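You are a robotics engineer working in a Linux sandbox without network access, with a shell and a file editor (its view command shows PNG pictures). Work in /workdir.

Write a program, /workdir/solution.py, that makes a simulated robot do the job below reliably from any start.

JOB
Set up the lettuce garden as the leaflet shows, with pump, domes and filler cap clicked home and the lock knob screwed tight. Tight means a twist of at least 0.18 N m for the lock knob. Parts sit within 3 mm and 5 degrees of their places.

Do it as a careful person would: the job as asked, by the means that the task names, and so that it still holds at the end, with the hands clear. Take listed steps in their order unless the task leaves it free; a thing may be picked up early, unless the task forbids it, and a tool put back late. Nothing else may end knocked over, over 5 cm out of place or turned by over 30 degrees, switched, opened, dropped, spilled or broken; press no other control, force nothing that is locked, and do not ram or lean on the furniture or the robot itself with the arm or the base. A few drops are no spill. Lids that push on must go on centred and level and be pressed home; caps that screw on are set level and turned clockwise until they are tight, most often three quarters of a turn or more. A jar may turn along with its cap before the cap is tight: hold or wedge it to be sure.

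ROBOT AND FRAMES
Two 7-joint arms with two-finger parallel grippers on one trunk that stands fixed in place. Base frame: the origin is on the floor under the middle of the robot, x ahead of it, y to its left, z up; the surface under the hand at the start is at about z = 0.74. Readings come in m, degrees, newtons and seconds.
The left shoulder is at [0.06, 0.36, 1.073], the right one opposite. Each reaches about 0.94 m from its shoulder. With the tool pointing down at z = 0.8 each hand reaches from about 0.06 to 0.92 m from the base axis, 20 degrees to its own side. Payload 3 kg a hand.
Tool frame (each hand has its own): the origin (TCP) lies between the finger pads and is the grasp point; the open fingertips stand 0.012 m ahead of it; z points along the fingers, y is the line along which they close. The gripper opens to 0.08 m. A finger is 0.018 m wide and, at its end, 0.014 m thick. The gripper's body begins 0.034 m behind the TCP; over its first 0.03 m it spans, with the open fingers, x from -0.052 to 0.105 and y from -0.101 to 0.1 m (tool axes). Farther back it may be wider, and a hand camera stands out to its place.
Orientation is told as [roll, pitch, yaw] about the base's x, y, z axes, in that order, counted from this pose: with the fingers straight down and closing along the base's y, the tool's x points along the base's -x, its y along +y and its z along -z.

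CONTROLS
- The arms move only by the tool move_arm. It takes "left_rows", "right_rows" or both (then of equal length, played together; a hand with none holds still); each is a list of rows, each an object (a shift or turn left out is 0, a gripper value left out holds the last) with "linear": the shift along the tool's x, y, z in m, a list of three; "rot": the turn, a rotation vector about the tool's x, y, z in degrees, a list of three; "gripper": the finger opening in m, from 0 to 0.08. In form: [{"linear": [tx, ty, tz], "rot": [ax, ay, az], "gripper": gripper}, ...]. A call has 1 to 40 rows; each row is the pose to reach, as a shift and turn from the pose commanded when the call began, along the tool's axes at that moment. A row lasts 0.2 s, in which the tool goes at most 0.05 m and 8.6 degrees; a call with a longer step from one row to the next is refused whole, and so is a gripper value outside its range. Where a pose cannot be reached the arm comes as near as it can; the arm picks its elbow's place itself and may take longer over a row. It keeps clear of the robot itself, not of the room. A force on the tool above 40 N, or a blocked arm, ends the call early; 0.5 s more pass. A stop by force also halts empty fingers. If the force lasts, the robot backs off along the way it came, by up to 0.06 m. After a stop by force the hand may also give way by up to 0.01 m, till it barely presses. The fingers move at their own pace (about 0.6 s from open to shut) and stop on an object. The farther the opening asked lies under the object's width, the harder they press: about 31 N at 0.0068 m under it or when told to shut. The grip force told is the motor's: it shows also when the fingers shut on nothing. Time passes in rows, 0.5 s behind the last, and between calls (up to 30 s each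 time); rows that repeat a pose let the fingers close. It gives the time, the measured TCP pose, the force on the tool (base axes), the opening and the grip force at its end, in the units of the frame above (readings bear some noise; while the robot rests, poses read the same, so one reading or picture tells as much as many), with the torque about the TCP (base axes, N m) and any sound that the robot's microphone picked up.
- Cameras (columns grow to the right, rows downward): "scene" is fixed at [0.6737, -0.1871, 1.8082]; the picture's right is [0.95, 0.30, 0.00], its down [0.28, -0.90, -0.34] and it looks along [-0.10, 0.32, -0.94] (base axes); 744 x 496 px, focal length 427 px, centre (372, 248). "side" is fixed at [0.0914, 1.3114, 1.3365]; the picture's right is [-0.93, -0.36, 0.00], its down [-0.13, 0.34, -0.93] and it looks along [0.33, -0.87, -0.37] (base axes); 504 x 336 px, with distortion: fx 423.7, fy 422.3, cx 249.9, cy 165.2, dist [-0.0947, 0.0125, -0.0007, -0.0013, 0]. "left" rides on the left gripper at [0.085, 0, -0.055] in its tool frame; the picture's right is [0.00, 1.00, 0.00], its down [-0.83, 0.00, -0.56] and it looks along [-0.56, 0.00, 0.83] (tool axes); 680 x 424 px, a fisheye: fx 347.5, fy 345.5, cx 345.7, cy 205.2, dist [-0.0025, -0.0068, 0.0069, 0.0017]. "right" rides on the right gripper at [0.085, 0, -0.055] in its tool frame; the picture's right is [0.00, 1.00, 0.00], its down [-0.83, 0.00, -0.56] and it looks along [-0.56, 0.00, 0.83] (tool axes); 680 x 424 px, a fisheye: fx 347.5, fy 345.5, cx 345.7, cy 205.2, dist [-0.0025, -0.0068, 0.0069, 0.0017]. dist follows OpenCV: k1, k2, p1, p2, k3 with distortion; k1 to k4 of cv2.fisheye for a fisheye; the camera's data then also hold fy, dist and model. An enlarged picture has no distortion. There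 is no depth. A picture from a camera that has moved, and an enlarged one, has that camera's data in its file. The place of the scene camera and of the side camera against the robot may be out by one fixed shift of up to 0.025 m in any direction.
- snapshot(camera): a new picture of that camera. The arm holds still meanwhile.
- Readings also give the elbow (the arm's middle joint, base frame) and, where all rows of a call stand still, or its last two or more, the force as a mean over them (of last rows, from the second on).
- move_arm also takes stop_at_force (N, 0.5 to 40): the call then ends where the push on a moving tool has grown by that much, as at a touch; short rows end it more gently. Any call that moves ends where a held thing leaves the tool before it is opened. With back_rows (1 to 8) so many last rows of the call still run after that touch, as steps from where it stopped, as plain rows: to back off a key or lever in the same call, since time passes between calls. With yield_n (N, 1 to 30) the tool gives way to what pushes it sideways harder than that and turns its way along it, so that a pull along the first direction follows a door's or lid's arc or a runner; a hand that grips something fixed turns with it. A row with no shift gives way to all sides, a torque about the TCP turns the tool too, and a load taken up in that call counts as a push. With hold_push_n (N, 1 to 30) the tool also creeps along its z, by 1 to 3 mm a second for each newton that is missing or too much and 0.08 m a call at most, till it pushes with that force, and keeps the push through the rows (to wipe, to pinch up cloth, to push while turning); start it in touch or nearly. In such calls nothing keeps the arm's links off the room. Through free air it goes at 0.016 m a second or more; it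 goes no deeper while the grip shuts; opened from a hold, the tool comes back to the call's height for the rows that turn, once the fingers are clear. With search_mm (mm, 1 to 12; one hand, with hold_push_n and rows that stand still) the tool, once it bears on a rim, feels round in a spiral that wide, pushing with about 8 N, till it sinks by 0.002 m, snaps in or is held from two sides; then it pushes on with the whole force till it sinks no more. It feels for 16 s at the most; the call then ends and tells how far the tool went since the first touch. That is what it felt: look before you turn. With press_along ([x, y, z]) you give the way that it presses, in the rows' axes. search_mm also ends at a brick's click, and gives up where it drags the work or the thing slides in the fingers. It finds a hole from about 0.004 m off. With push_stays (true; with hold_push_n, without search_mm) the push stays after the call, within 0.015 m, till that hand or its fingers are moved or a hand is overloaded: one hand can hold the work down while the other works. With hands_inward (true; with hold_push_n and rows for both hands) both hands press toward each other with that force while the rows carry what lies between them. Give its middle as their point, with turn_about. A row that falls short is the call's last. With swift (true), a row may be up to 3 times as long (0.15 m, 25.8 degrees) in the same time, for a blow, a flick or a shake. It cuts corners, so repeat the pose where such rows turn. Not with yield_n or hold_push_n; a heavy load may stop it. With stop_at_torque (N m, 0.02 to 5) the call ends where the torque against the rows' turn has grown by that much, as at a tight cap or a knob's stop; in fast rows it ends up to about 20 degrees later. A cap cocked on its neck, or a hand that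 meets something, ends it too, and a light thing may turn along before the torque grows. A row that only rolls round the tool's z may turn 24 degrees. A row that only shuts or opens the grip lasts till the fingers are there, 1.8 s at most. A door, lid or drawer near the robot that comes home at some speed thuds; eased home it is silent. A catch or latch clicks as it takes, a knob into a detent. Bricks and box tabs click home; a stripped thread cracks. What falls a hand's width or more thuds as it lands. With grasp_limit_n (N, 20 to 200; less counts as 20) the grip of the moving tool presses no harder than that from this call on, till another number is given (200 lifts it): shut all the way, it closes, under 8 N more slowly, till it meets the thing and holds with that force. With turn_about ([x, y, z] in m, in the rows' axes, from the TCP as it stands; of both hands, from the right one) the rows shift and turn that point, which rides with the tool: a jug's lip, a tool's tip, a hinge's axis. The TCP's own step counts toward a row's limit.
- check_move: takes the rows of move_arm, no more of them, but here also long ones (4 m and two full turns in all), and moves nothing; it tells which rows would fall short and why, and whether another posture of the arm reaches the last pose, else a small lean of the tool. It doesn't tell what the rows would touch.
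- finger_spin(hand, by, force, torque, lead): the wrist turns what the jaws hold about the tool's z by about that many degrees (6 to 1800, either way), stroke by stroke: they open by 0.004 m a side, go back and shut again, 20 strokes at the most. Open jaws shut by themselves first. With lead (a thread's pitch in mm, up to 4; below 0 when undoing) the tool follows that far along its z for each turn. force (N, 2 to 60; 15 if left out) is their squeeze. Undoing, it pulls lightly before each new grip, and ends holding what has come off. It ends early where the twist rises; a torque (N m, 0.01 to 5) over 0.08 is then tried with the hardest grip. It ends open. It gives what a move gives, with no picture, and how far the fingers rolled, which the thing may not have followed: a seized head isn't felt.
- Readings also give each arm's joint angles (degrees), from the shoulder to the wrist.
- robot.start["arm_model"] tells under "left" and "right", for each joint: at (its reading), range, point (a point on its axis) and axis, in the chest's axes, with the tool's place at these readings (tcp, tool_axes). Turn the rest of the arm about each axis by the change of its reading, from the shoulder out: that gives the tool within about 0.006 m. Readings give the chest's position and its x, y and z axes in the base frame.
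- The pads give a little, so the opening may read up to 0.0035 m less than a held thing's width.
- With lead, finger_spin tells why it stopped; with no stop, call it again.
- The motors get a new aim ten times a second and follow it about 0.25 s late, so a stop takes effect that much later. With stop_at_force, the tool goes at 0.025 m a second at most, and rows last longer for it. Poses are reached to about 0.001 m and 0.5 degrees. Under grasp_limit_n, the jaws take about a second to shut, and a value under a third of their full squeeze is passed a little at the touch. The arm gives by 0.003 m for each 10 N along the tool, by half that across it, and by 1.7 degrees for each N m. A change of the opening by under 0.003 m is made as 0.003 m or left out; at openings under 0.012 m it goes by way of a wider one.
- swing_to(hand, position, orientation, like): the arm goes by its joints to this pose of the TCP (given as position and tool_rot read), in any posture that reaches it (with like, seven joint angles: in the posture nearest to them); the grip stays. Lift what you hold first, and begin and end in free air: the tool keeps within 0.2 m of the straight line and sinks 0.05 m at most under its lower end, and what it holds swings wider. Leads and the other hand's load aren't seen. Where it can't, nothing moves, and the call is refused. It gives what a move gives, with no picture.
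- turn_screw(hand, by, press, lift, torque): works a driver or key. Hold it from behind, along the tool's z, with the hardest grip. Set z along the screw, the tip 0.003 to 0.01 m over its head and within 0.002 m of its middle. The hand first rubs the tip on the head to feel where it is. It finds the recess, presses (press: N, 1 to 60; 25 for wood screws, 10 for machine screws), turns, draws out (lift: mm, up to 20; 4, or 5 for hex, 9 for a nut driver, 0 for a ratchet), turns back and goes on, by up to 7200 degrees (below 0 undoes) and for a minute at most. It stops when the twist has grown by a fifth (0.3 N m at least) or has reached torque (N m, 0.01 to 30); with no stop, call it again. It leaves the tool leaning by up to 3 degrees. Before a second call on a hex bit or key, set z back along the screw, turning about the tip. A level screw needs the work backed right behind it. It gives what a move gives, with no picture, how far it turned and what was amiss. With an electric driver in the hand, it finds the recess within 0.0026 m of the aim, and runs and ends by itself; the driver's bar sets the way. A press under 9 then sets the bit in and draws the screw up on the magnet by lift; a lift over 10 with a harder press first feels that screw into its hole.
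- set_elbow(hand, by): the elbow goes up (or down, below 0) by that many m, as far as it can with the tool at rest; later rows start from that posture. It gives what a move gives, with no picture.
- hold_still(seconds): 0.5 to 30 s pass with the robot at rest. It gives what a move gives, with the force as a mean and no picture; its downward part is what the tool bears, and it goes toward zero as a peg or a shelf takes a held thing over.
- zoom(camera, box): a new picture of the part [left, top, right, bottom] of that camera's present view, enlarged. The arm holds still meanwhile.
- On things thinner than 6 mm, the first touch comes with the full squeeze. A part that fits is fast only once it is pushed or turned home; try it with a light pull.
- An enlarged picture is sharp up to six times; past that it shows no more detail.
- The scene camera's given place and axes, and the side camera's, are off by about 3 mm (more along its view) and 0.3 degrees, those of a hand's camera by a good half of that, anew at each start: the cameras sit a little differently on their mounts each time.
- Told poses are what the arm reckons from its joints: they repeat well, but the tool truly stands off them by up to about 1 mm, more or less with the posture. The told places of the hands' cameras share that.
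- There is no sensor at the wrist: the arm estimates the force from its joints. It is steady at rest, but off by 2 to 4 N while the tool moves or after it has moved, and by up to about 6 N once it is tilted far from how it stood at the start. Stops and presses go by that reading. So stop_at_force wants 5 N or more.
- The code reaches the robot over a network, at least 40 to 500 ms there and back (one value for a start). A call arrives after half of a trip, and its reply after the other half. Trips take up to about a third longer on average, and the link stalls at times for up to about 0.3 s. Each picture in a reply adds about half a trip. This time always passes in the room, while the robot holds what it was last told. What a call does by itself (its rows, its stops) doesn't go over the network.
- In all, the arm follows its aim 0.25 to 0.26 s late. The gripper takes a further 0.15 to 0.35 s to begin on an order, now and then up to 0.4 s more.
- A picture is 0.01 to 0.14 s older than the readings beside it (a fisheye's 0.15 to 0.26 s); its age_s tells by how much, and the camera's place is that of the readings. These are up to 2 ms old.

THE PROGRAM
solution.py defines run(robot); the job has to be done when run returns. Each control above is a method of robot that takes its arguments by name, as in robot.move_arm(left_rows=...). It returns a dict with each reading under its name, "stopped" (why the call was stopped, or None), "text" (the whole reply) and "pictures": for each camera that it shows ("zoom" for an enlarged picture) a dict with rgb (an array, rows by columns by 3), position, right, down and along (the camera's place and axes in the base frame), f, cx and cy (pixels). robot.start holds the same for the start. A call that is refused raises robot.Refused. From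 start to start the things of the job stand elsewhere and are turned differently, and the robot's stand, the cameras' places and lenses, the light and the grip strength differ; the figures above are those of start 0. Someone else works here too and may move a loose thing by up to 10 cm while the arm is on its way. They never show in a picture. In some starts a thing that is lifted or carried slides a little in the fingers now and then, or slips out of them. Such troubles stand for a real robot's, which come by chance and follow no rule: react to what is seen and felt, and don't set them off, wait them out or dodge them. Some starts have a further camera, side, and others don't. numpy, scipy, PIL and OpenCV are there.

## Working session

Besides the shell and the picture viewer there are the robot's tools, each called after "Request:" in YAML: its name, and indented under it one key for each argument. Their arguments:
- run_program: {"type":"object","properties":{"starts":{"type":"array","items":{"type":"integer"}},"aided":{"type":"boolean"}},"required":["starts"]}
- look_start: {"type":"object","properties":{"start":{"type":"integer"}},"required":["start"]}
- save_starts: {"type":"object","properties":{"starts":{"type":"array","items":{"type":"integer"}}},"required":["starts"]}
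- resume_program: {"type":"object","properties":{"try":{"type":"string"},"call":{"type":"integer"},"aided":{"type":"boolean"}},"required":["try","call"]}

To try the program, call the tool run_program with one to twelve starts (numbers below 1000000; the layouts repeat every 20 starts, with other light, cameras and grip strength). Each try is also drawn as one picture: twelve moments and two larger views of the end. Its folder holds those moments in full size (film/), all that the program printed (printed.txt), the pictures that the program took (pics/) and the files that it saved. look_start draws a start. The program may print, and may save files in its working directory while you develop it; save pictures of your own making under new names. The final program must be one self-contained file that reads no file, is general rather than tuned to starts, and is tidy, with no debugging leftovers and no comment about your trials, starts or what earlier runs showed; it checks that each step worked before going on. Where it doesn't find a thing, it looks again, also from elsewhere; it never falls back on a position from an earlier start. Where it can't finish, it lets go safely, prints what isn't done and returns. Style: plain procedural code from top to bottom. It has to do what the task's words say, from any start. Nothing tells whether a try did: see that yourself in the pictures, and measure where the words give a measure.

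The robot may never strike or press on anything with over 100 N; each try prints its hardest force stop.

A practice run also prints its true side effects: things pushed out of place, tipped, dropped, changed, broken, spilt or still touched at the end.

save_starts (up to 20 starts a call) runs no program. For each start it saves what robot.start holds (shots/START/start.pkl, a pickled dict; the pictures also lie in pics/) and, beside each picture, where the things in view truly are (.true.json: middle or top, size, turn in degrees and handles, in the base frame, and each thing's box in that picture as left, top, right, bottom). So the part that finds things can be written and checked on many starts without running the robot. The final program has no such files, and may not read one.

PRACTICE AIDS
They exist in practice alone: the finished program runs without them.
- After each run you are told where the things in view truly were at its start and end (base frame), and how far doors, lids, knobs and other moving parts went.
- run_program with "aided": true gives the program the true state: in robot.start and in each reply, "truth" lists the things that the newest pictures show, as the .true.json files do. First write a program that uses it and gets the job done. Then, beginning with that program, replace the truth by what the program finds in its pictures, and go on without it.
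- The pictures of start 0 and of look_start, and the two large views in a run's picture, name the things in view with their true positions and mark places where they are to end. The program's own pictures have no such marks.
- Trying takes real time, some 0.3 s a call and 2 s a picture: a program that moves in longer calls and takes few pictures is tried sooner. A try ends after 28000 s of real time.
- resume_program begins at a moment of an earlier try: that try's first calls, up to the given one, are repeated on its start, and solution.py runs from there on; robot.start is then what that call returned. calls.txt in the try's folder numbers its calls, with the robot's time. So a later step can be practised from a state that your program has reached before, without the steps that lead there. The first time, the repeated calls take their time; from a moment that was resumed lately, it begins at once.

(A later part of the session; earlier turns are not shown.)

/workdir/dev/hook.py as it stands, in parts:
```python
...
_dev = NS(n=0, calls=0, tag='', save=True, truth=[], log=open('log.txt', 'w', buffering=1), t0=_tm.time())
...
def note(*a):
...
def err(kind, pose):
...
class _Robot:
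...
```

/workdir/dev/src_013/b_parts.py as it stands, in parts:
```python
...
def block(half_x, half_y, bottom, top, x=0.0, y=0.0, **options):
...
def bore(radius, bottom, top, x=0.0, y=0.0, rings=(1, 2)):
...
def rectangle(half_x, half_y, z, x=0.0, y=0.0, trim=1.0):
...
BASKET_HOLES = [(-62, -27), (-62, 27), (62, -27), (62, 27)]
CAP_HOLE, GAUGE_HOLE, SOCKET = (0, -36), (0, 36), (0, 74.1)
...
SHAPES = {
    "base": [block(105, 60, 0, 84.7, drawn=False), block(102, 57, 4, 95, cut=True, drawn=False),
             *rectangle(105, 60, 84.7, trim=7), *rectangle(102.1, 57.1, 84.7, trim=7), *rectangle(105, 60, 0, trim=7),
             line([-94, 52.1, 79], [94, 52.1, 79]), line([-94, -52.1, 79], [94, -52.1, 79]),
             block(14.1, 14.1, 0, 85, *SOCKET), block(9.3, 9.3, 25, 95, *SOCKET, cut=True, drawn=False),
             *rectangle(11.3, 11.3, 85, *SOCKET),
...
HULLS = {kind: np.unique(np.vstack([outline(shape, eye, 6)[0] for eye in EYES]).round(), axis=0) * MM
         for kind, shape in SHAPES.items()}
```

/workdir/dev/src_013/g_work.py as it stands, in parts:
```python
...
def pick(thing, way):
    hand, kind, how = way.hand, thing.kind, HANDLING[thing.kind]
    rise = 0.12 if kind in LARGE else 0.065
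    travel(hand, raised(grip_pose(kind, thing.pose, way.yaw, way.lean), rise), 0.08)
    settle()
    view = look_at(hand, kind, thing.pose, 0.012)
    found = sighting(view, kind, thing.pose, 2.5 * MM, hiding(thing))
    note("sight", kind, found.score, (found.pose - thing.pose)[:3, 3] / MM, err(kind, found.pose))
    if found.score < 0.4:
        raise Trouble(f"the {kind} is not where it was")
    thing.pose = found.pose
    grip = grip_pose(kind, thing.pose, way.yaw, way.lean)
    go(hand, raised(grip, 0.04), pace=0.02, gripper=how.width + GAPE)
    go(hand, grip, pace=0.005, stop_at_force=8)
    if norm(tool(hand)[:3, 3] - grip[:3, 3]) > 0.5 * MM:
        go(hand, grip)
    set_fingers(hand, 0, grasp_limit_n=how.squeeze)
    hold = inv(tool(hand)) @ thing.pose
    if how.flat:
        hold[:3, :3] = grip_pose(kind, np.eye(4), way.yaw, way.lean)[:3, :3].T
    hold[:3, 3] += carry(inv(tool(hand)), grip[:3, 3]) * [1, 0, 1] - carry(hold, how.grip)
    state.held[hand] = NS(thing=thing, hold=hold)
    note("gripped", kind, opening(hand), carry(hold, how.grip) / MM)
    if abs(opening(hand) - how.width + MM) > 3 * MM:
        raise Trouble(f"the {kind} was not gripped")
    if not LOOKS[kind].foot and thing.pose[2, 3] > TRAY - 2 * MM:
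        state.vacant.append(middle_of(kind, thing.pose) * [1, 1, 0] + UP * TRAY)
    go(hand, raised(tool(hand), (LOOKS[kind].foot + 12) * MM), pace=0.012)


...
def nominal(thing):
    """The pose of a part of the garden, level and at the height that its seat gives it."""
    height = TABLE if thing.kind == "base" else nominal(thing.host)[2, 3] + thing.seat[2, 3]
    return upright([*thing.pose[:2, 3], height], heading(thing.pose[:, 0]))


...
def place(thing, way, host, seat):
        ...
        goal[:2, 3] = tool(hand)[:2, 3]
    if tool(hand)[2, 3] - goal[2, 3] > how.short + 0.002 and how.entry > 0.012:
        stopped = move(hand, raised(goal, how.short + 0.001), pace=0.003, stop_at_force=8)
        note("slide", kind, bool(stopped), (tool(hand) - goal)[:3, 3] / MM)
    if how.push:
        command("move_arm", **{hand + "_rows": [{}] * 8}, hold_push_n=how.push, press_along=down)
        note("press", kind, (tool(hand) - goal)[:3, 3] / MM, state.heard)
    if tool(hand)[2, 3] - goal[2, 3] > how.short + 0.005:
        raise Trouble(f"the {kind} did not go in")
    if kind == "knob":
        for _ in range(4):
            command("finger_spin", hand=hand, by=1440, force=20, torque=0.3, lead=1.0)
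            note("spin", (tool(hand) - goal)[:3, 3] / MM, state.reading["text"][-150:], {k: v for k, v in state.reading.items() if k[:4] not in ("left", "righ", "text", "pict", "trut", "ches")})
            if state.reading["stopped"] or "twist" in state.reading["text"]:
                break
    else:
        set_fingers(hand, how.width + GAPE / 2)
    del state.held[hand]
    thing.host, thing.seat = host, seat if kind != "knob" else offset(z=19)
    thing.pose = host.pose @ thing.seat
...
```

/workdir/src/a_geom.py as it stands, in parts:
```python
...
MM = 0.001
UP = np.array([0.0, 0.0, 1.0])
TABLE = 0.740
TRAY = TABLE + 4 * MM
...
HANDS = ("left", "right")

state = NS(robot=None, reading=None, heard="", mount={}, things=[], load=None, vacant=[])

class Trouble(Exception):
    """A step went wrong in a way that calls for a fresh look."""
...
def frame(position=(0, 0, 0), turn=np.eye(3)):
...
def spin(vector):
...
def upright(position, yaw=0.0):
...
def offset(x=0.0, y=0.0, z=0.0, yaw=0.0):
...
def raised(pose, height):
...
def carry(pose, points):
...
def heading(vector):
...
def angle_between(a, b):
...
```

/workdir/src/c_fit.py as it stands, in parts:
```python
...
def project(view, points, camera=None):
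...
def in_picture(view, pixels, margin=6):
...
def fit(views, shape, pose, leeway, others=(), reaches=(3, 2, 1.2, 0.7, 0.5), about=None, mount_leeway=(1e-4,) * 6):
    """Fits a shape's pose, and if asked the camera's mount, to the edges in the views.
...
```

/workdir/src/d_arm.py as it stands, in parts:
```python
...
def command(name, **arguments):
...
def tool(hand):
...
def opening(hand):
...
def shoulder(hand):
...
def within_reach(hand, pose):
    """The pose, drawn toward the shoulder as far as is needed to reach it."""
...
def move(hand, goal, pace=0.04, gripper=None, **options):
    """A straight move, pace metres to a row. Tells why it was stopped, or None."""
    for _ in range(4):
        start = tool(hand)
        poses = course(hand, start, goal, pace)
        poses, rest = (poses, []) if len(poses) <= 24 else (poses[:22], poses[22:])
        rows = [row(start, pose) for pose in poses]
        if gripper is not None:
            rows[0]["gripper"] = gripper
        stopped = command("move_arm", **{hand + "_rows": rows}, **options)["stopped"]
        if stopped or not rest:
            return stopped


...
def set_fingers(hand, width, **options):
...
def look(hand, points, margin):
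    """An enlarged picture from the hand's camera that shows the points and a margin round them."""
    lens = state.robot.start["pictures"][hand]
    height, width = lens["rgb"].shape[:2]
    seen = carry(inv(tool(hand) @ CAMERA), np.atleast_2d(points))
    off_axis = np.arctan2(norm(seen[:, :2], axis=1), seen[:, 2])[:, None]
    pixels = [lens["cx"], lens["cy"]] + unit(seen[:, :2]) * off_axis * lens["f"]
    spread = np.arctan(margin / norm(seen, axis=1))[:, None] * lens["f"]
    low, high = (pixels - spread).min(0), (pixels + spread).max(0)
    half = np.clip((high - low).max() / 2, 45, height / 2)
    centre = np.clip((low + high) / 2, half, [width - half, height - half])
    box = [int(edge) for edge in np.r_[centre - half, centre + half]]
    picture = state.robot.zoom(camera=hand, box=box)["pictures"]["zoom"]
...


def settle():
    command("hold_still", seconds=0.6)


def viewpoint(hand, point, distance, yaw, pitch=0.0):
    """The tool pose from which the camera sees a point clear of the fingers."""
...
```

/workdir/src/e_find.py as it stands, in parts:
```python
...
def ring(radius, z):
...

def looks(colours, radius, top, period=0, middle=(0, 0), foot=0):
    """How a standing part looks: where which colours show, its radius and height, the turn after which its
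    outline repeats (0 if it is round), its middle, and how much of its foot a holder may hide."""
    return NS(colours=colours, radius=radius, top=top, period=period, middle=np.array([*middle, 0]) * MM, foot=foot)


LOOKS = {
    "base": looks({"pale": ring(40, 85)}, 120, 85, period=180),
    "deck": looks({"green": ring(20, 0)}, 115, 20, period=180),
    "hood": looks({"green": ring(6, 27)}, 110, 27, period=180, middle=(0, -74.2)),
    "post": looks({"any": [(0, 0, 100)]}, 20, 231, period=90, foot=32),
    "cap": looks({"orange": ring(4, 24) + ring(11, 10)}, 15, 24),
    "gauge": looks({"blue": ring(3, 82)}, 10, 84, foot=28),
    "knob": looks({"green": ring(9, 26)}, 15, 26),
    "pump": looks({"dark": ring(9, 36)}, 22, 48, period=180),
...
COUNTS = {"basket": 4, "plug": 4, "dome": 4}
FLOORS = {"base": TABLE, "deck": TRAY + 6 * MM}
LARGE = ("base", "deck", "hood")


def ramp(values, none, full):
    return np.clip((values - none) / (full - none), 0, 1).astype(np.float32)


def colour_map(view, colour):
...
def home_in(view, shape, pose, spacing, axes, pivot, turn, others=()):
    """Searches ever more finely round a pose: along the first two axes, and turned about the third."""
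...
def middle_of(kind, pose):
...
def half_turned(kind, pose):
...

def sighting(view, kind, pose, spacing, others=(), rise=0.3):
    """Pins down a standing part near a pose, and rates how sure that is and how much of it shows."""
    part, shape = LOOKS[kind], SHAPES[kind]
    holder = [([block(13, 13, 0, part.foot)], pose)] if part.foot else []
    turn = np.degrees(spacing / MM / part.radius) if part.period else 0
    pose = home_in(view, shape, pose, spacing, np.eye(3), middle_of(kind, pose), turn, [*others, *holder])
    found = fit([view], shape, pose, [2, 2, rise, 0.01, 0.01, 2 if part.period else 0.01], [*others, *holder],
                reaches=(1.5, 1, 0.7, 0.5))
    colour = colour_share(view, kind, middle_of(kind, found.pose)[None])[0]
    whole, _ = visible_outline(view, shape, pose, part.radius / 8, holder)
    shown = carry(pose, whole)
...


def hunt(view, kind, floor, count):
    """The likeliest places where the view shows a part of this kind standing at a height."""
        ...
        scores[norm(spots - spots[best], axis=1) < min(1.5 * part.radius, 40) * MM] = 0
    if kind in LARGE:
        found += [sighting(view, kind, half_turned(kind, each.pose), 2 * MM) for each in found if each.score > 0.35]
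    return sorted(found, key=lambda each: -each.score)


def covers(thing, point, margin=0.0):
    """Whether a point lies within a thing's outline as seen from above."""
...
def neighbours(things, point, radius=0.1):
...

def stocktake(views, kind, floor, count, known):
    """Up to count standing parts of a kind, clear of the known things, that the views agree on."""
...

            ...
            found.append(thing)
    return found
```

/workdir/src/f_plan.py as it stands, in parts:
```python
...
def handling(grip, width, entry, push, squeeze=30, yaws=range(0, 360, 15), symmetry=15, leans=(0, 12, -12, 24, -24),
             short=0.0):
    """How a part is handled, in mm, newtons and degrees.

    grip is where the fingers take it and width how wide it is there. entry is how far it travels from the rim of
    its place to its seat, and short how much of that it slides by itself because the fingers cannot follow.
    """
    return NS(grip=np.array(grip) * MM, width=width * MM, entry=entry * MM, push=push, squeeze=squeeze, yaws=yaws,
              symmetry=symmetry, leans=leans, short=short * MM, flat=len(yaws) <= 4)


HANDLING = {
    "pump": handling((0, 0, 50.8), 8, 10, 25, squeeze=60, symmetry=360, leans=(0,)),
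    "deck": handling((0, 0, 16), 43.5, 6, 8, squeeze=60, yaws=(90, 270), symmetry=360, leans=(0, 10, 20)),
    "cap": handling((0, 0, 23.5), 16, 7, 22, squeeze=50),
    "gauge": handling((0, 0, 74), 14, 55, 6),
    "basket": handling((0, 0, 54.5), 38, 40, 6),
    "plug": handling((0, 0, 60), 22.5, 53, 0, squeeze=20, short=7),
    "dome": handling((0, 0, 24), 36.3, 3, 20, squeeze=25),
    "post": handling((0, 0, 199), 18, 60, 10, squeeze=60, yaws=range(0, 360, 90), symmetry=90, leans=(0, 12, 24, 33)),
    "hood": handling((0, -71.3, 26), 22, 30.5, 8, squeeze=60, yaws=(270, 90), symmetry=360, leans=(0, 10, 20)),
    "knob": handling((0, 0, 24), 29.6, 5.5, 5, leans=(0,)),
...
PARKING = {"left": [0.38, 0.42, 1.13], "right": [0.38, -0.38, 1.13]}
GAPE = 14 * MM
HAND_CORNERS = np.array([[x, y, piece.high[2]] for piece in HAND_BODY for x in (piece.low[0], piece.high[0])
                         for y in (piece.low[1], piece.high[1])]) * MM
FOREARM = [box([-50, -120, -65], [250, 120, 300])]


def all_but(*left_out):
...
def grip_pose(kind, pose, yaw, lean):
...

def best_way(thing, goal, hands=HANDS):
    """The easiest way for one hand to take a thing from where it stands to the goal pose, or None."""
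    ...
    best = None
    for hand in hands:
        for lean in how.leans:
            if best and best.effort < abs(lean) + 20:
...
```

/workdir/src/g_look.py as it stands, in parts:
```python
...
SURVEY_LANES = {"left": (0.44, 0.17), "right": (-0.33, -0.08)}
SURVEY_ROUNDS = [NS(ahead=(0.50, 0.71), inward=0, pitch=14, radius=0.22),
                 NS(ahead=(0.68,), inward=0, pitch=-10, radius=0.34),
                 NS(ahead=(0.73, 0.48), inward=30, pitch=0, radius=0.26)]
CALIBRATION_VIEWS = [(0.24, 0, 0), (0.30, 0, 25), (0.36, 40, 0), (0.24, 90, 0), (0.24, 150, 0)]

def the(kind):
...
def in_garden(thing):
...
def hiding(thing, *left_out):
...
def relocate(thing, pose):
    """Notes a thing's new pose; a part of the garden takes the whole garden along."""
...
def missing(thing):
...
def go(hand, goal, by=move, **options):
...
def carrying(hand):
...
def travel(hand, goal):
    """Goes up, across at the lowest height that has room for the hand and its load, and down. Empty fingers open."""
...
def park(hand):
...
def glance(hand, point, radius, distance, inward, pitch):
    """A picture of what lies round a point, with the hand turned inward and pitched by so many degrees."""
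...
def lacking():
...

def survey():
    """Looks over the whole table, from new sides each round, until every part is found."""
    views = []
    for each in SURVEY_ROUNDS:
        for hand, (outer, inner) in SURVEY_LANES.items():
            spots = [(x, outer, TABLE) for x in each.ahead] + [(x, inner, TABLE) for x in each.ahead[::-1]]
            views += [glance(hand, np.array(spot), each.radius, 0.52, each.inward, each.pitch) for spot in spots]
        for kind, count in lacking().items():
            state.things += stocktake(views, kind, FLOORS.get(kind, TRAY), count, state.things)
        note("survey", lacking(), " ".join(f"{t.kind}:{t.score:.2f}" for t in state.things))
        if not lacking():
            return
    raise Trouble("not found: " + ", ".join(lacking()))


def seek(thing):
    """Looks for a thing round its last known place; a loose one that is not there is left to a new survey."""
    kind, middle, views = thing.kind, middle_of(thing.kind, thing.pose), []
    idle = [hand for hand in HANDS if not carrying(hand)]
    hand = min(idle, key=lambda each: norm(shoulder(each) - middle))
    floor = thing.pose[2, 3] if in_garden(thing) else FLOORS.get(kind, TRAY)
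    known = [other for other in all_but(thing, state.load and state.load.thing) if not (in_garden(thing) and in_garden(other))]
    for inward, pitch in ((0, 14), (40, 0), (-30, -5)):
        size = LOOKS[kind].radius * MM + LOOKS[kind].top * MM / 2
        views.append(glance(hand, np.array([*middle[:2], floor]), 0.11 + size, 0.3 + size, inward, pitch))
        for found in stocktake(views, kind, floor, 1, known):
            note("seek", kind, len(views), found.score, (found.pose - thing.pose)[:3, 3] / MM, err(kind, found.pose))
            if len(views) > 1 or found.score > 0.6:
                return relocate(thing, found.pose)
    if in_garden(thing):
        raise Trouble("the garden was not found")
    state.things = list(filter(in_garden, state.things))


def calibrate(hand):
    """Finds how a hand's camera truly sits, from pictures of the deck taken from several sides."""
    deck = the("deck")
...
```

```bash
cd /workdir; python - <<'E'
def sub(f, a, b):
    s=open(f).read(); assert s.count(a)==1, (f,a); open(f,'w').write(s.replace(a,b))
s=open('src/e_find.py').read()
s=s[:s.index('def stocktake(')]+'''def rating(views, kind, pose, known):
    """A part at a pose, scored by all views that show the place; proof tells how well its telltale features show."""
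    middle = middle_of(kind, pose) + UP * min(LOOKS[kind].top, 100) * MM
    views = [view for view in views if in_picture(view, project(view, middle), 15)]
    checks = [sighting(view, kind, pose, 1.5 * MM, neighbours(known, middle)) for view in views]
    weights = np.array([check.shown for check in checks]) ** 3
    proof = sum(weight * fit([view], TELLTALES[kind], check.pose, [0.1] * 3 + [0.01] * 3, reaches=(1,)).quality
                for view, check, weight in zip(views, checks, weights) if kind in TELLTALES)
    score = weights @ [check.score for check in checks] / max(weights.sum() + 0.1, LOOKS[kind].witnesses)
    if checks:
        pose = max(checks, key=lambda check: check.score * check.shown).pose
    return NS(kind=kind, pose=pose, host=None, seat=None, sure=True, score=score, proof=proof)


def stocktake(views, kind, floor, count, known):
    """Up to count standing parts of a kind, clear of the known things, that the views agree on."""
    def taken(pose, things):
        return any(covers(thing, middle_of(kind, pose), 5) for thing in things)

    leads = [lead for view in views for lead in hunt(view, kind, floor, count + 2)]
    rated, tried = [], []
    for lead in sorted(leads, key=lambda each: -each.score * each.shown):
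        middle = middle_of(kind, lead.pose)
        if lead.score < 0.35 or taken(lead.pose, known) or any(norm(middle - each) < 0.005 for each in tried):
            continue
        tried.append(middle)
        poses = [lead.pose, half_turned(kind, lead.pose)] if kind in TELLTALES else [lead.pose]
        rated.append(max((rating(views, kind, pose, known) for pose in poses), key=lambda each: each.proof))
        if len(tried) >= count + (2 if kind in LARGE else 9):
            break
    found = []
    for thing in sorted(rated, key=lambda each: -each.score):
        if len(found) < count and thing.score > 0.42 + 0.06 * LOOKS[kind].witnesses and not taken(thing.pose, found):
            found.append(thing)
    return found
'''
open('src/e_find.py','w').write(s)
sub('src/e_find.py','''    if kind in LARGE:
        found += [sighting(view, kind, half_turned(kind, each.pose), 2 * MM) for each in found if each.score > 0.35]
    return sorted(found, key=lambda each: -each.score)''','''    return found''')
sub('src/e_find.py','''def looks(colours, radius, top, period=0, middle=(0, 0), foot=0):
    """How a standing part looks: where which colours show, its radius and height, the turn after which its
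    outline repeats (0 if it is round), its middle, and how much of its foot a holder may hide."""
    return NS(colours=colours, radius=radius, top=top, period=period, middle=np.array([*middle, 0]) * MM, foot=foot)
''','''def looks(colours, radius, top, period=0, middle=(0, 0), foot=0, witnesses=0, crisp=0.45):
    """How a standing part looks, in mm and degrees.

    colours tells where which colours show. period is the turn after which the outline repeats (0 if it is round)
    and foot how much of it a holder may hide. witnesses is how many views have to agree on a part that has no
    colour of its own, and crisp the least quality of a true fit from close by.
    """
    return NS(colours=colours, radius=radius, top=top, period=period, middle=np.array([*middle, 0]) * MM, foot=foot,
              witnesses=witnesses, crisp=crisp)
''')
sub('src/e_find.py','period=90, foot=32)','period=90, foot=32, witnesses=2)')
sub('src/e_find.py','''ring(9, 26)}, 15, 26)''','''ring(9, 26)}, 15, 26, crisp=0.28)''')
sub('src/e_find.py','''LARGE = ("base", "deck", "hood")
''','''LARGE = ("base", "deck", "hood")
TELLTALES = {
    "base": [block(14.1, 14.1, 80, 85, *SOCKET), *rectangle(11.3, 11.3, 85, *SOCKET)],
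    "deck": [block(30, 50, -6, 0, drawn=False), bore(6.12, -6, 0, *GAUGE_HOLE), bore(10.8, -6, 0, *CAP_HOLE)],
    "hood": [block(16.2, 16.2, 14, 19), *rectangle(6.1, 6.1, 19)],
}
''')
sub('src/d_arm.py','''    lens = state.robot.start["pictures"][hand]
''','''    command("hold_still", seconds=0.5)
    lens = state.robot.start["pictures"][hand]
''')
sub('src/d_arm.py','''def settle():
    command("hold_still", seconds=0.6)


''','')
sub('src/g_look.py','''    settle()
''','')
s=open('src/g_look.py').read()
a=s.index('def survey():'); b=s.index('def calibrate(')
s=s[:a]+'''def survey():
    """Looks over the whole table, and again from other sides, until every part is found."""
    views = []
    for sweeps in SURVEY_ROUNDS:
        for hand, (outer, inner) in SURVEY_LANES.items():
            for ahead, radius, inward, pitch in sweeps:
                for spot in [(x, outer, TABLE) for x in ahead] + [(x, inner, TABLE) for x in ahead[::-1]]:
                    views.append(glance(hand, np.array(spot), radius, 0.52, inward, pitch))
        for kind, count in lacking().items():
            state.things += stocktake(views, kind, FLOORS.get(kind, TRAY), count, state.things)
        note("survey", lacking(), " ".join(f"{t.kind}:{t.score:.2f}" for t in state.things))
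        if not lacking():
            return
    raise Trouble("not found: " + ", ".join(lacking()))


def seek(thing):
    """Looks for a thing round its last known place. If a loose one is not there, all loose ones are forgotten."""
    kind, middle, views = thing.kind, middle_of(thing.kind, thing.pose), []
    hand = min((each for each in HANDS if not carrying(each)), key=lambda each: norm(shoulder(each) - middle))
    floor = thing.pose[2, 3] if in_garden(thing) else FLOORS.get(kind, TRAY)
    known = [other for other in all_but(thing, state.load and state.load.thing)
             if not (in_garden(thing) and in_garden(other))]
    size = (LOOKS[kind].radius + LOOKS[kind].top / 2) * MM
    for inward, pitch in SEEKING_VIEWS:
        views.append(glance(hand, np.array([*middle[:2], floor]), 0.11 + size, 0.33 + size, inward, pitch))
        for found in stocktake(views, kind, floor, 1, known) if len(views) > 1 else []:
            note("seek", kind, len(views), found.score, (found.pose - thing.pose)[:3, 3] / MM, err(kind, found.pose))
            reversed_garden = in_garden(thing) and kind == "deck" and found.pose[:, 0] @ thing.pose[:, 0] < 0
            return relocate(thing, half_turned(kind, found.pose) if reversed_garden else found.pose)
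    if in_garden(thing):
        raise Trouble("the garden was not found")
    state.things = list(filter(in_garden, state.things))


'''+s[b:]
a=s.index('SURVEY_ROUNDS ='); b=s.index('CALIBRATION_VIEWS')
s=s[:a]+'''SURVEY_ROUNDS = [[((0.50, 0.71), 0.22, 0, 14), ((0.68,), 0.34, 0, -10)],
                 [((0.50, 0.75), 0.26, 30, 5)], [((0.46, 0.66), 0.26, -25, 20)]]
SEEKING_VIEWS = [(0, 14), (30, -5), (-30, 5), (70, 20)]
'''+s[b:]
open('src/g_look.py','w').write(s)
s=open('src/f_plan.py').read()
s=s.replace('''             short=0.0):''','''             short=0.0, clicks=False, peek=None):''')
s=s.replace('''because the fingers cannot follow.
''','''because the fingers cannot follow.
    A part that hides its place is first held aside: peek is the place's x and y in the tool's axes and the height.
''')
s=s.replace('''short=short * MM, flat=len(yaws) <= 4)''','''short=short * MM, flat=len(yaws) <= 4, clicks=clicks, peek=peek)''')
s=s.replace('symmetry=360, leans=(0,)),','symmetry=360, leans=(0,), clicks=True),')
s=s.replace('''yaws=(90, 270), symmetry=360, leans=(0, 10, 20)),''','''yaws=(90, 270), symmetry=360, leans=(0, 10, 20),
                     peek=(80, 0, 100)),''')
s=s.replace('''yaws=(270, 90), symmetry=360, leans=(0, 10, 20)),''','''yaws=(270, 90), symmetry=360, leans=(0, 10, 20),
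                     peek=(65, 40, 55)),''')
s=s.replace('16, 7, 22, squeeze=50)','16, 7, 22, squeeze=50, clicks=True)').replace('36.3, 3, 20, squeeze=25)','36.3, 3, 20, squeeze=25, clicks=True)')
s=s.replace('22.5, 53, 0, squeeze=20, short=7)','22.5, 51, 0, squeeze=20, short=5)')
s=s.replace('def best_way(thing, goal, hands=HANDS):','def best_way(thing, goal, leans=()):').replace('for hand in hands:','for hand in HANDS:').replace('for lean in how.leans:','for lean in leans or how.leans:')
open('src/f_plan.py','w').write(s)
E
cat > src/h_work.py <<'E'


# ---------------------------------------------------------------- handling

def look_at(hand, kind, pose):
    return look(hand, carry(pose, HULLS[kind]), 0.01)


def standing_leeway(kind, shift, tilt):
    return [shift, shift, shift, tilt, tilt, 1 if LOOKS[kind].period else 0.01]


def is_held(load):
    return abs(opening(load.hand) + MM - HANDLING[load.thing.kind].width) < 3 * MM


def pick(thing, way):
    """Looks at a part from above and again from between the fingers, grips it and lifts it off."""
    hand, kind, how = way.hand, thing.kind, HANDLING[thing.kind]

    def grip(height):
        return raised(grip_pose(kind, thing.pose, way.yaw, way.lean), height)

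    park(HANDS[hand == "left"])
    travel(hand, grip(0.12 if kind in LARGE else 0.065))
    views = [look_at(hand, kind, thing.pose)]
    found = sighting(views[0], kind, thing.pose, 2.5 * MM, hiding(thing))
    note("sight", kind, found.quality, found.score, (found.pose - thing.pose)[:3, 3] / MM, err(kind, found.pose))
    if found.quality < LOOKS[kind].crisp:
        raise missing(thing)
    thing.pose, thing.sure = found.pose, False
    go(hand, grip(0.04), pace=0.02, gripper=how.width + GAPE)
    go(hand, grip(0.006), pace=0.005, stop_at_force=8)
    views.append(look_at(hand, kind, thing.pose))
    found = fit(views, SHAPES[kind], thing.pose, standing_leeway(kind, 1.5, 0.05),
                hiding(thing) + holder(kind, thing.pose))
    note("again", kind, found.quality, (found.pose - thing.pose)[:3, 3] / MM, err(kind, found.pose))
    if found.quality < LOOKS[kind].crisp:
        raise missing(thing)
    thing.pose = found.pose
    move(hand, grip(0), pace=0.002, stop_at_force=6)
    astray = carry(inv(tool(hand)), grip(0)[:3, 3])
    set_fingers(hand, 0, grasp_limit_n=how.squeeze)
    hold = frame(astray * [1, 0, 1]) @ inv(grip_pose(kind, np.eye(4), way.yaw, way.lean))
    load = NS(thing=thing, hand=hand, hold=hold, turn=way.turn, origin=thing.pose, misses=0)
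    note("gripped", kind, opening(hand), astray / MM)
    if norm(astray) > 4 * MM or not is_held(load):
        raise Trouble(f"the {kind} was not gripped")
    state.load, thing.sure = load, True
    if not LOOKS[kind].foot:
        state.vacant.append(middle_of(kind, thing.pose) - UP * (FLOORS.get(kind, TRAY) - TRAY))
    go(hand, raised(tool(hand), (LOOKS[kind].foot + 12) * MM), pace=0.012)


def measure_hold(load):
    """Measures how the load lies in the fingers, where it may have slid or swung."""
    kind, how = load.thing.kind, HANDLING[load.thing.kind]
    view = look_at(load.hand, kind, tool(load.hand) @ load.hold)
    shape, reaches = SHAPES[kind], (1.5, 1, 0.7, 0.5)
    twist = 2 if kind == "pump" else 0.3 if how.flat else 0.01
    tilt = np.degrees(2 * MM / norm(HULLS[kind] - how.grip, axis=1).max())
    kept = fit([view], shape, view.tool @ load.hold, [0.3, 0.3, 0.3, 0.3, tilt / 5, twist], (), reaches, view.tool)
    starts = [home_in(view, shape, view.tool @ frame([0, 0, 0.003], spin([0, 3 * k * tilt, 0])) @ load.hold, 2 * MM,
                      view.tool[:3, [0, 2, 1]].T, view.tool[:3, 3], tilt) for k in range(-2, 3)]
    slid = max((fit([view], shape, start, [1, 0.3, 1, 0.3, tilt, twist], (), reaches, view.tool) for start in starts),
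               key=lambda each: each.quality)
    found = slid if slid.quality > kept.quality + 0.12 else kept
    change = inv(view.tool) @ found.pose @ inv(load.hold)
    note("hold", "SLID" if found is slid else "kept", kind, kept.quality, slid.quality, change[:3, 3] / MM, Rotation.from_matrix(change[:3, :3]).as_rotvec(degrees=True), err(kind, found.pose))
    if not is_held(load):
        raise Trouble(f"the {kind} has left the fingers")
    load.hold = inv(view.tool) @ found.pose


def nominal(thing):
    """The pose of a part of the garden, level and at the height that its seat gives it."""
    height = TABLE if thing.kind == "base" else nominal(thing.host)[2, 3] + thing.seat[2, 3]
    return upright([*thing.pose[:2, 3], height], heading(thing.pose[:, 0]))


def measure_host(load, host, point):
    """Measures the part of the garden that is to take the load, most closely round a point."""
    hand, kind = load.hand, host.kind
    others = hiding(host, load.thing) + [(SHAPES[load.thing.kind], tool(hand) @ load.hold)]
    views = [look(hand, point, radius) for radius in (0.11, 0.035)[kind not in LARGE:2 - (load.thing.kind == "deck")]]
    pose, tilt = (host.pose, 1.5) if kind == "hood" else (nominal(host), 0.3 if kind == "post" else 0.03)
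    leeway = [2, 2, 0.15, tilt, tilt, 1 if LOOKS[kind].period else 0.01]
    starts = [pose, home_in(views[0], SHAPES[kind], pose, 2 * MM, np.eye(3), point, kind in LARGE, others)]
    found = max((fit(views, SHAPES[kind], start, leeway, others, about=frame(point)) for start in starts),
                key=lambda each: each.quality)
    note("host", kind, found.quality, (found.pose - nominal(host))[:3, 3] / MM, angle_between(found.pose[:3, 2], UP), err(kind, found.pose))
    if found.quality < LOOKS[kind].crisp:
        raise missing(host)
    relocate(host, found.pose)


def line_up(load, host, seat):
    """Hovers by the place, measures the load and its host, and gives the tool pose that seats the load."""
    kind, how = load.thing.kind, HANDLING[load.thing.kind]

    def seated():
        place = host.pose @ seat @ offset(yaw=load.turn)
        return upright(place[:3, 3], heading(place[:, 0])) @ inv(load.hold)

    hover, place = raised(seated(), how.entry + 0.025), (host.pose @ seat)[:3, 3]
    if how.peek:
        x, y, height = np.array(how.peek) * MM
        aside = place - carry(seated(), [x, y, 0.03])
        hover = within_reach(load.hand, frame(aside * [1, 1, 0] + UP * height) @ seated())
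    park(HANDS[load.hand == "left"])
    travel(load.hand, hover)
    measure_hold(load)
    measure_host(load, host, place + UP * how.entry * (kind != "hood"))
    return seated()


def press(hand, force, **options):
    downward = (tool(hand)[:3, :3].T @ -UP).tolist()
    command("move_arm", **{hand + "_rows": [{}] * 8}, hold_push_n=force, press_along=downward, **options)


def insert(load, host, goal):
    """Feels the load into its place and presses it home."""
    hand, kind, how = load.hand, load.thing.kind, HANDLING[load.thing.kind]

    def left():
        return tool(hand)[2, 3] - goal[2, 3]

    go(hand, raised(goal, how.entry + 0.015), pace=0.02)
    go(hand, raised(goal, how.entry + 0.003), pace=0.004, stop_at_force=8)
    state.heard = ""
    stopped = move(hand, raised(goal, max(how.entry - 0.006, how.short)), pace=0.0015, stop_at_force=6)
    note("entry", kind, "STOPPED" if stopped else "", (tool(hand) - goal)[:3, 3] / MM)
    if stopped and is_held(load) and left() > how.entry - 0.0015 and kind not in ("dome", "knob"):
        press(hand, max(how.push, 8), search_mm=4)
        note("search", kind, (tool(hand) - goal)[:3, 3] / MM)
        shift = frame((tool(hand) - goal)[:3, 3] * [1, 1, 0])
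        goal = shift @ goal
        relocate(host, shift @ host.pose)
    if left() > how.short + 0.002 and how.entry > 0.012:
        stopped = move(hand, raised(goal, how.short + 0.001), pace=0.003, stop_at_force=8)
        note("slide", kind, "STOPPED" if stopped else "", (tool(hand) - goal)[:3, 3] / MM)
    for force in (how.push, 30) if how.clicks else (how.push,):
        if force and is_held(load) and left() < how.short + max(how.entry / 2, 0.01):
            press(hand, force)
            note("press", kind, force, (tool(hand) - goal)[:3, 3] / MM, state.heard)
        if "snap" in state.heard:
            break
    if how.clicks and "snap" not in state.heard:
        raise Trouble(f"the {kind} did not click home")
    if not how.clicks and left() > how.short + 0.004:
        raise Trouble(f"the {kind} did not go in")


def screw_down(hand):
    """Turns the knob until a fresh grip gets it no farther; one that binds early is taken off again."""
    rolled = 0
    for _ in range(8):
        reply = command("finger_spin", hand=hand, by=1440, force=20, torque=KNOB_TWIST, lead=1.0)
        rolled += reply["fingers rolled"]
        note("spin", rolled, tool(hand)[:3, 3], reply["stopped"])
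        if "twist" in (reply["stopped"] or "") and reply["fingers rolled"] < 20:
            break
    else:
        raise Trouble("the knob did not come tight")
    if rolled < 1400:
        command("finger_spin", hand=hand, by=-rolled - 400, force=30, lead=-1.0)
        raise Trouble("the knob bound before it was down")


def inspect(hand, thing):
    """Draws the hand away from a part that it has let go, and checks that the part sits as it should."""
    kind = thing.kind
    views = [look_at(hand, kind, thing.pose)]
    go(hand, raised(tool(hand), 0.06), pace=0.02)
    views.append(look_at(hand, kind, thing.pose))
    found = fit(views, SHAPES[kind], thing.pose, standing_leeway(kind, 1, 1.5 if kind == "hood" else 0.2), hiding(thing))
    note("placed", kind, found.quality, (found.pose - thing.pose)[:3, 3] / MM, angle_between(found.pose[:3, 2], UP), err(kind, thing.pose))
    if kind == "hood":
        thing.pose = found.pose


def place(load, host, seat):
    thing, kind = load.thing, load.thing.kind
    insert(load, host, line_up(load, host, seat))
    if kind == "knob":
        screw_down(load.hand)
        seat = seat @ offset(z=-KNOB_TRAVEL)
    else:
        set_fingers(load.hand, HANDLING[kind].width + GAPE / 2)
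    state.load, thing.host, thing.seat, thing.pose = None, host, seat, host.pose @ seat
    inspect(load.hand, thing)
    return thing


def put_down(load, spot):
    """Stands the load on the table or in its holder, and lets it go."""
    hand, kind = load.hand, load.thing.kind
    park(HANDS[hand == "left"])
    travel(hand, raised(spot @ inv(load.hold), 0.02 + LOOKS[kind].foot * MM))
    measure_hold(load)
    goal = upright(spot[:3, 3], heading(spot[:, 0])) @ inv(load.hold)
    go(hand, raised(goal, 0.01 + LOOKS[kind].foot * MM), pace=0.01)
    move(hand, raised(goal, -0.002), pace=0.002, stop_at_force=5)
    set_fingers(hand, HANDLING[kind].width + GAPE)
    state.load, load.thing.pose = None, spot
    go(hand, raised(tool(hand), 0.05), pace=0.02)


def hand_over(thing, goal):
    """Stands a part where a hand that reaches its place can take it, and tells the way from there."""
    for spot in sorted(state.vacant, key=lambda each: abs(each[1] - goal[1, 3])):
        if any(covers(other, spot, LOOKS[thing.kind].radius + 5) for other in state.things):
            continue
        was, first = thing.pose, best_way(thing, frame(spot), leans=(0, 12, 24))
        thing.pose = frame(spot)
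        second = first and best_way(thing, goal)
        thing.pose = was
        if second:
            fetch(thing, first)
            put_down(state.load, upright(spot, first.turn))
            return best_way(thing, goal)


def fetch(thing, way):
    note("way", thing.kind, way)
    if way.hand not in state.mount:
        calibrate(way.hand)
    pick(thing, way)


def take(kind, goal):
    """Picks up the part of this kind that is easiest to bring to the goal pose."""
    loose = [thing for thing in state.things if thing.kind == kind and not in_garden(thing)]
    ways = [(way, thing) for thing in loose for way in [best_way(thing, goal)] if way]
    way, thing = min(ways, key=lambda each: each[0].effort) if ways else (hand_over(loose[0], goal), loose[0])
    if not way:
        raise Trouble(f"no hand reaches both the {kind} and its place")
    fetch(thing, way)


# ---------------------------------------------------------------- the job

def back_off():
    """Draws the hands up and away from the work, and notes a load that has been lost."""
    load = state.load
    if load and not is_held(load):
        load.thing.pose = upright([*tool(load.hand)[:2, 3], TRAY])
        load.thing.sure, state.load = False, None
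    for hand in HANDS:
        if not carrying(hand):
            set_fingers(hand, min(0.08, opening(hand) + GAPE))
        if tool(hand)[2, 3] < PARKING[hand][2] - 0.01:
            move(hand, raised(tool(hand), 0.07), pace=0.008, stop_at_force=20)


def recover():
    back_off()
    if state.load:
        state.load.misses += 1
        if state.load.misses > 2:
            put_down(state.load, state.load.origin)
    for thing in state.things:
        if not thing.sure:
            seek(thing)
            break


def install(kind, host, seat):
    """Brings a part of this kind into its seat on the host, with a fresh look after whatever goes wrong."""
    for attempt in range(ATTEMPTS):
        try:
            if attempt:
                recover()
            if lacking():
                survey()
            if not state.load:
                take(kind, raised(host.pose @ seat, HANDLING[kind].short))
            thing = place(state.load, host, seat)
            state.done.append(kind)
            return thing
        except Trouble as trouble:
            print(f"At the {kind}: {trouble}.")
            note("TROUBLE", kind, trouble)
    raise Trouble(f"the {kind} could not be set in its place")


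def assemble():
    base = the("base")
    install("pump", base, offset(z=5))
    deck = install("deck", base, offset(z=85))
    install("cap", deck, offset(*CAP_HOLE, -7))
    install("gauge", deck, offset(*GAUGE_HOLE, -55))
    baskets = [install("basket", deck, offset(*hole, -40)) for hole in BASKET_HOLES]
    for basket in baskets:
        install("plug", basket, offset(z=4))
    for basket in baskets:
        install("dome", basket, offset(z=52))
    post = install("post", base, offset(*SOCKET, 25))
    hood = install("hood", post, offset(z=200))
    install("knob", hood, offset(z=19 + KNOB_TRAVEL))


def leave():
    """Puts back what is still held and takes both hands clear."""
    back_off()
    if state.load:
        put_down(state.load, state.load.origin)
    for hand in HANDS:
        park(hand)


def run(robot):
    state.robot, state.reading = robot, robot.start
    try:
        for hand in HANDS:
            park(hand)
        survey()
        assemble()
        print("The lettuce garden is set up.")
    except Trouble as trouble:
        undone = [kind for kind in HANDLING if state.done.count(kind) < COUNTS.get(kind, 1)]
        print(f"Stopped: {trouble}. Not done: {', '.join(undone)}.")
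    try:
        leave()
    except Trouble as trouble:
        print(f"The hands could not be taken clear: {trouble}.")
E
python - <<'E'
def sub(f, a, b):
    s=open(f).read(); assert s.count(a)==1, (f,a); open(f,'w').write(s.replace(a,b))
sub('/workdir/src/a_geom.py','load=None, vacant=[])','load=None, vacant=[], done=[])')
sub('/workdir/src/f_plan.py','GAPE = 14 * MM\n','GAPE = 14 * MM\nKNOB_TRAVEL = 6\nKNOB_TWIST = 0.3\nATTEMPTS = 7\n')
sub('/workdir/src/e_find.py','''def sighting(view, kind, pose, spacing, others=(), rise=0.3):''','''def holder(kind, pose):
    return [([block(13, 13, 0, LOOKS[kind].foot)], pose)] if LOOKS[kind].foot else []


def sighting(view, kind, pose, spacing, others=()):''')
sub('/workdir/src/e_find.py','''    part, shape = LOOKS[kind], SHAPES[kind]
    holder = [([block(13, 13, 0, part.foot)], pose)] if part.foot else []
''','''    part, shape, foot = LOOKS[kind], SHAPES[kind], holder(kind, pose)
''')
s=open('/workdir/src/e_find.py').read().replace('[*others, *holder]','[*others, *foot]').replace('part.radius / 8, holder)','part.radius / 8, foot)').replace('[2, 2, rise, 0.01','[2, 2, 0.3, 0.01'); open('/workdir/src/e_find.py','w').write(s)
E
cat > dev/m_run.py <<'E'

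_run = run
def run(robot):
    _pk.dump({k: v for k, v in robot.start.items() if k != 'pictures'}, open('start.pkl', 'wb'))
    try:
        _run(_Robot(robot))
    except Exception:
        note(_tb.format_exc()); print(_tb.format_exc()[-400:])
    note('real', _tm.time() - _dev.t0, 'calls', _dev.calls)
E
export OMP_NUM_THREADS=1; ls -d runs/015_* | xargs -P2 -n5 python dev/t_stock.py 12,20
```

```text
015_start54 144s base 0.60 [22s]; deck 0.79 [7s]; hood 0.94 [6s]; post 0.66 [62s]; cap 0.70; gauge 0.70; knob 0.84; pump 0.73 [24s]; basket 0.74 0.72 0.70 0.69; plug 0.75 0.67 0.60 0.56; dome 0.74 0.67 0.62 0.59; |; |
015_start40 146s base 0.72 [26s]; deck 0.91 [7s]; hood 0.94 [9s]; post 0.71 [62s]; cap 0.82; gauge 0.72; knob 0.79; pump 0.84 [22s]; basket 0.84 0.84 0.83 0.74; plug 0.66 0.63 0.62 0.55; dome 0.79 0.78 0.73 0.70; |; |
015_start56 152s base 0.76 [24s]; deck 0.88 [9s]; hood 0.96 [8s]; post 0.70 [62s]; cap 0.83; gauge 0.67; knob 0.72; pump 0.81 [30s]; basket 0.74 0.72 0.71 0.71; plug 0.74 0.69 0.63 0.56; dome 0.74 0.71 0.68 0.62; |; |
015_start42 150s base 0.70 [25s]; deck 0.90 [8s]; hood 0.93 [9s]; post 0.77 [66s]; cap 0.82; gauge 0.65; knob 0.84; pump 0.86 [23s]; basket 0.74 0.74 0.69 0.65 [6s]; plug 0.74 0.72 0.69 0.59; dome 0.77 0.77 0.76 0.73; |; |
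015_start57 145s base 0.82 [25s]; deck 0.94 [7s]; hood 0.96 [8s]; post 0.77 [65s]; cap 0.83; gauge 0.66; knob 0.77; pump 0.86 [21s]; basket 0.83 0.80 0.80 0.71; plug 0.77 0.68 0.64 0.54; dome 0.77 0.75 0.75 0.69; |; |
015_start43 154s base 0.74 [25s]; deck 0.87 [7s]; hood 0.96 [8s]; post 0.63 [66s]; cap 0.85; gauge 0.71; knob 0.84; pump 0.77 [28s]; basket 0.80 0.79 0.79 0.77 [6s]; plug 0.78 0.75 0.70 0.69; dome 0.61 0.61 0.55 0.47; |; |
015_start58 135s base 0.76 [26s]; deck 0.94; hood 0.96 [6s]; post 0.69 [62s]; cap 0.84; gauge 0.72; knob 0.84; pump 0.82 [19s]; basket 0.83 0.82 0.81 0.73; plug 0.77 0.72 0.64 0.59; dome 0.84 0.74 0.72 0.67; |; |
Still running in the background as job /tmp/bash_jobs.1000/5d77be88514a (pid 4278).
```

```bash
cd /workdir; ls; ls src dev; wc -l src/*.py; cat /tmp/bash_jobs.1000/5d77be88514a/stdout | tail -60; cat /tmp/bash_jobs.1000/5d77be88514a/rc
```

```text
__pycache__
dev
pics
runs
shots
solution.py
src
start0
dev:
cal1.py
cal2.py
cal3.pkl
cal3.py
cal4.py
cal5.py
dv.py
g_work_old.py
hook.py
lib0.py
m_aided.py
m_run.py
m_survey.py
m_torque.py
mk.sh
mont.py
src_013
t_hunt.py
t_plan.py
t_stock.py
trace.py
vis.py

src:
a_geom.py
b_parts.py
c_fit.py
d_arm.py
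e_find.py
f_plan.py
g_look.py
h_work.py
   85 src/a_geom.py
  150 src/b_parts.py
  148 src/c_fit.py
  162 src/d_arm.py
  200 src/e_find.py
   94 src/f_plan.py
  137 src/g_look.py
  327 src/h_work.py
 1303 total
015_start54 144s base 0.60 [22s]; deck 0.79 [7s]; hood 0.94 [6s]; post 0.66 [62s]; cap 0.70; gauge 0.70; knob 0.84; pump 0.73 [24s]; basket 0.74 0.72 0.70 0.69; plug 0.75 0.67 0.60 0.56; dome 0.74 0.67 0.62 0.59; |; |
015_start40 146s base 0.72 [26s]; deck 0.91 [7s]; hood 0.94 [9s]; post 0.71 [62s]; cap 0.82; gauge 0.72; knob 0.79; pump 0.84 [22s]; basket 0.84 0.84 0.83 0.74; plug 0.66 0.63 0.62 0.55; dome 0.79 0.78 0.73 0.70; |; |
015_start56 152s base 0.76 [24s]; deck 0.88 [9s]; hood 0.96 [8s]; post 0.70 [62s]; cap 0.83; gauge 0.67; knob 0.72; pump 0.81 [30s]; basket 0.74 0.72 0.71 0.71; plug 0.74 0.69 0.63 0.56; dome 0.74 0.71 0.68 0.62; |; |
015_start42 150s base 0.70 [25s]; deck 0.90 [8s]; hood 0.93 [9s]; post 0.77 [66s]; cap 0.82; gauge 0.65; knob 0.84; pump 0.86 [23s]; basket 0.74 0.74 0.69 0.65 [6s]; plug 0.74 0.72 0.69 0.59; dome 0.77 0.77 0.76 0.73; |; |
015_start57 145s base 0.82 [25s]; deck 0.94 [7s]; hood 0.96 [8s]; post 0.77 [65s]; cap 0.83; gauge 0.66; knob 0.77; pump 0.86 [21s]; basket 0.83 0.80 0.80 0.71; plug 0.77 0.68 0.64 0.54; dome 0.77 0.75 0.75 0.69; |; |
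015_start43 154s base 0.74 [25s]; deck 0.87 [7s]; hood 0.96 [8s]; post 0.63 [66s]; cap 0.85; gauge 0.71; knob 0.84; pump 0.77 [28s]; basket 0.80 0.79 0.79 0.77 [6s]; plug 0.78 0.75 0.70 0.69; dome 0.61 0.61 0.55 0.47; |; |
015_start58 135s base 0.76 [26s]; deck 0.94; hood 0.96 [6s]; post 0.69 [62s]; cap 0.84; gauge 0.72; knob 0.84; pump 0.82 [19s]; basket 0.83 0.82 0.81 0.73; plug 0.77 0.72 0.64 0.59; dome 0.84 0.74 0.72 0.67; |; |
015_start47 155s base 0.67 [28s]; deck 0.82 [8s]; hood 0.91 [7s]; post 0.71 [62s]; cap 0.79; gauge 0.55; knob 0.74; pump 0.75 [31s]; basket 0.75 0.74 0.74 0.72 [7s]; plug 0.81 0.70 0.65 0.59; dome 0.73 0.71 0.68 0.65; |; |cat: /tmp/bash_jobs.1000/5d77be88514a/rc: No such file or directory
```

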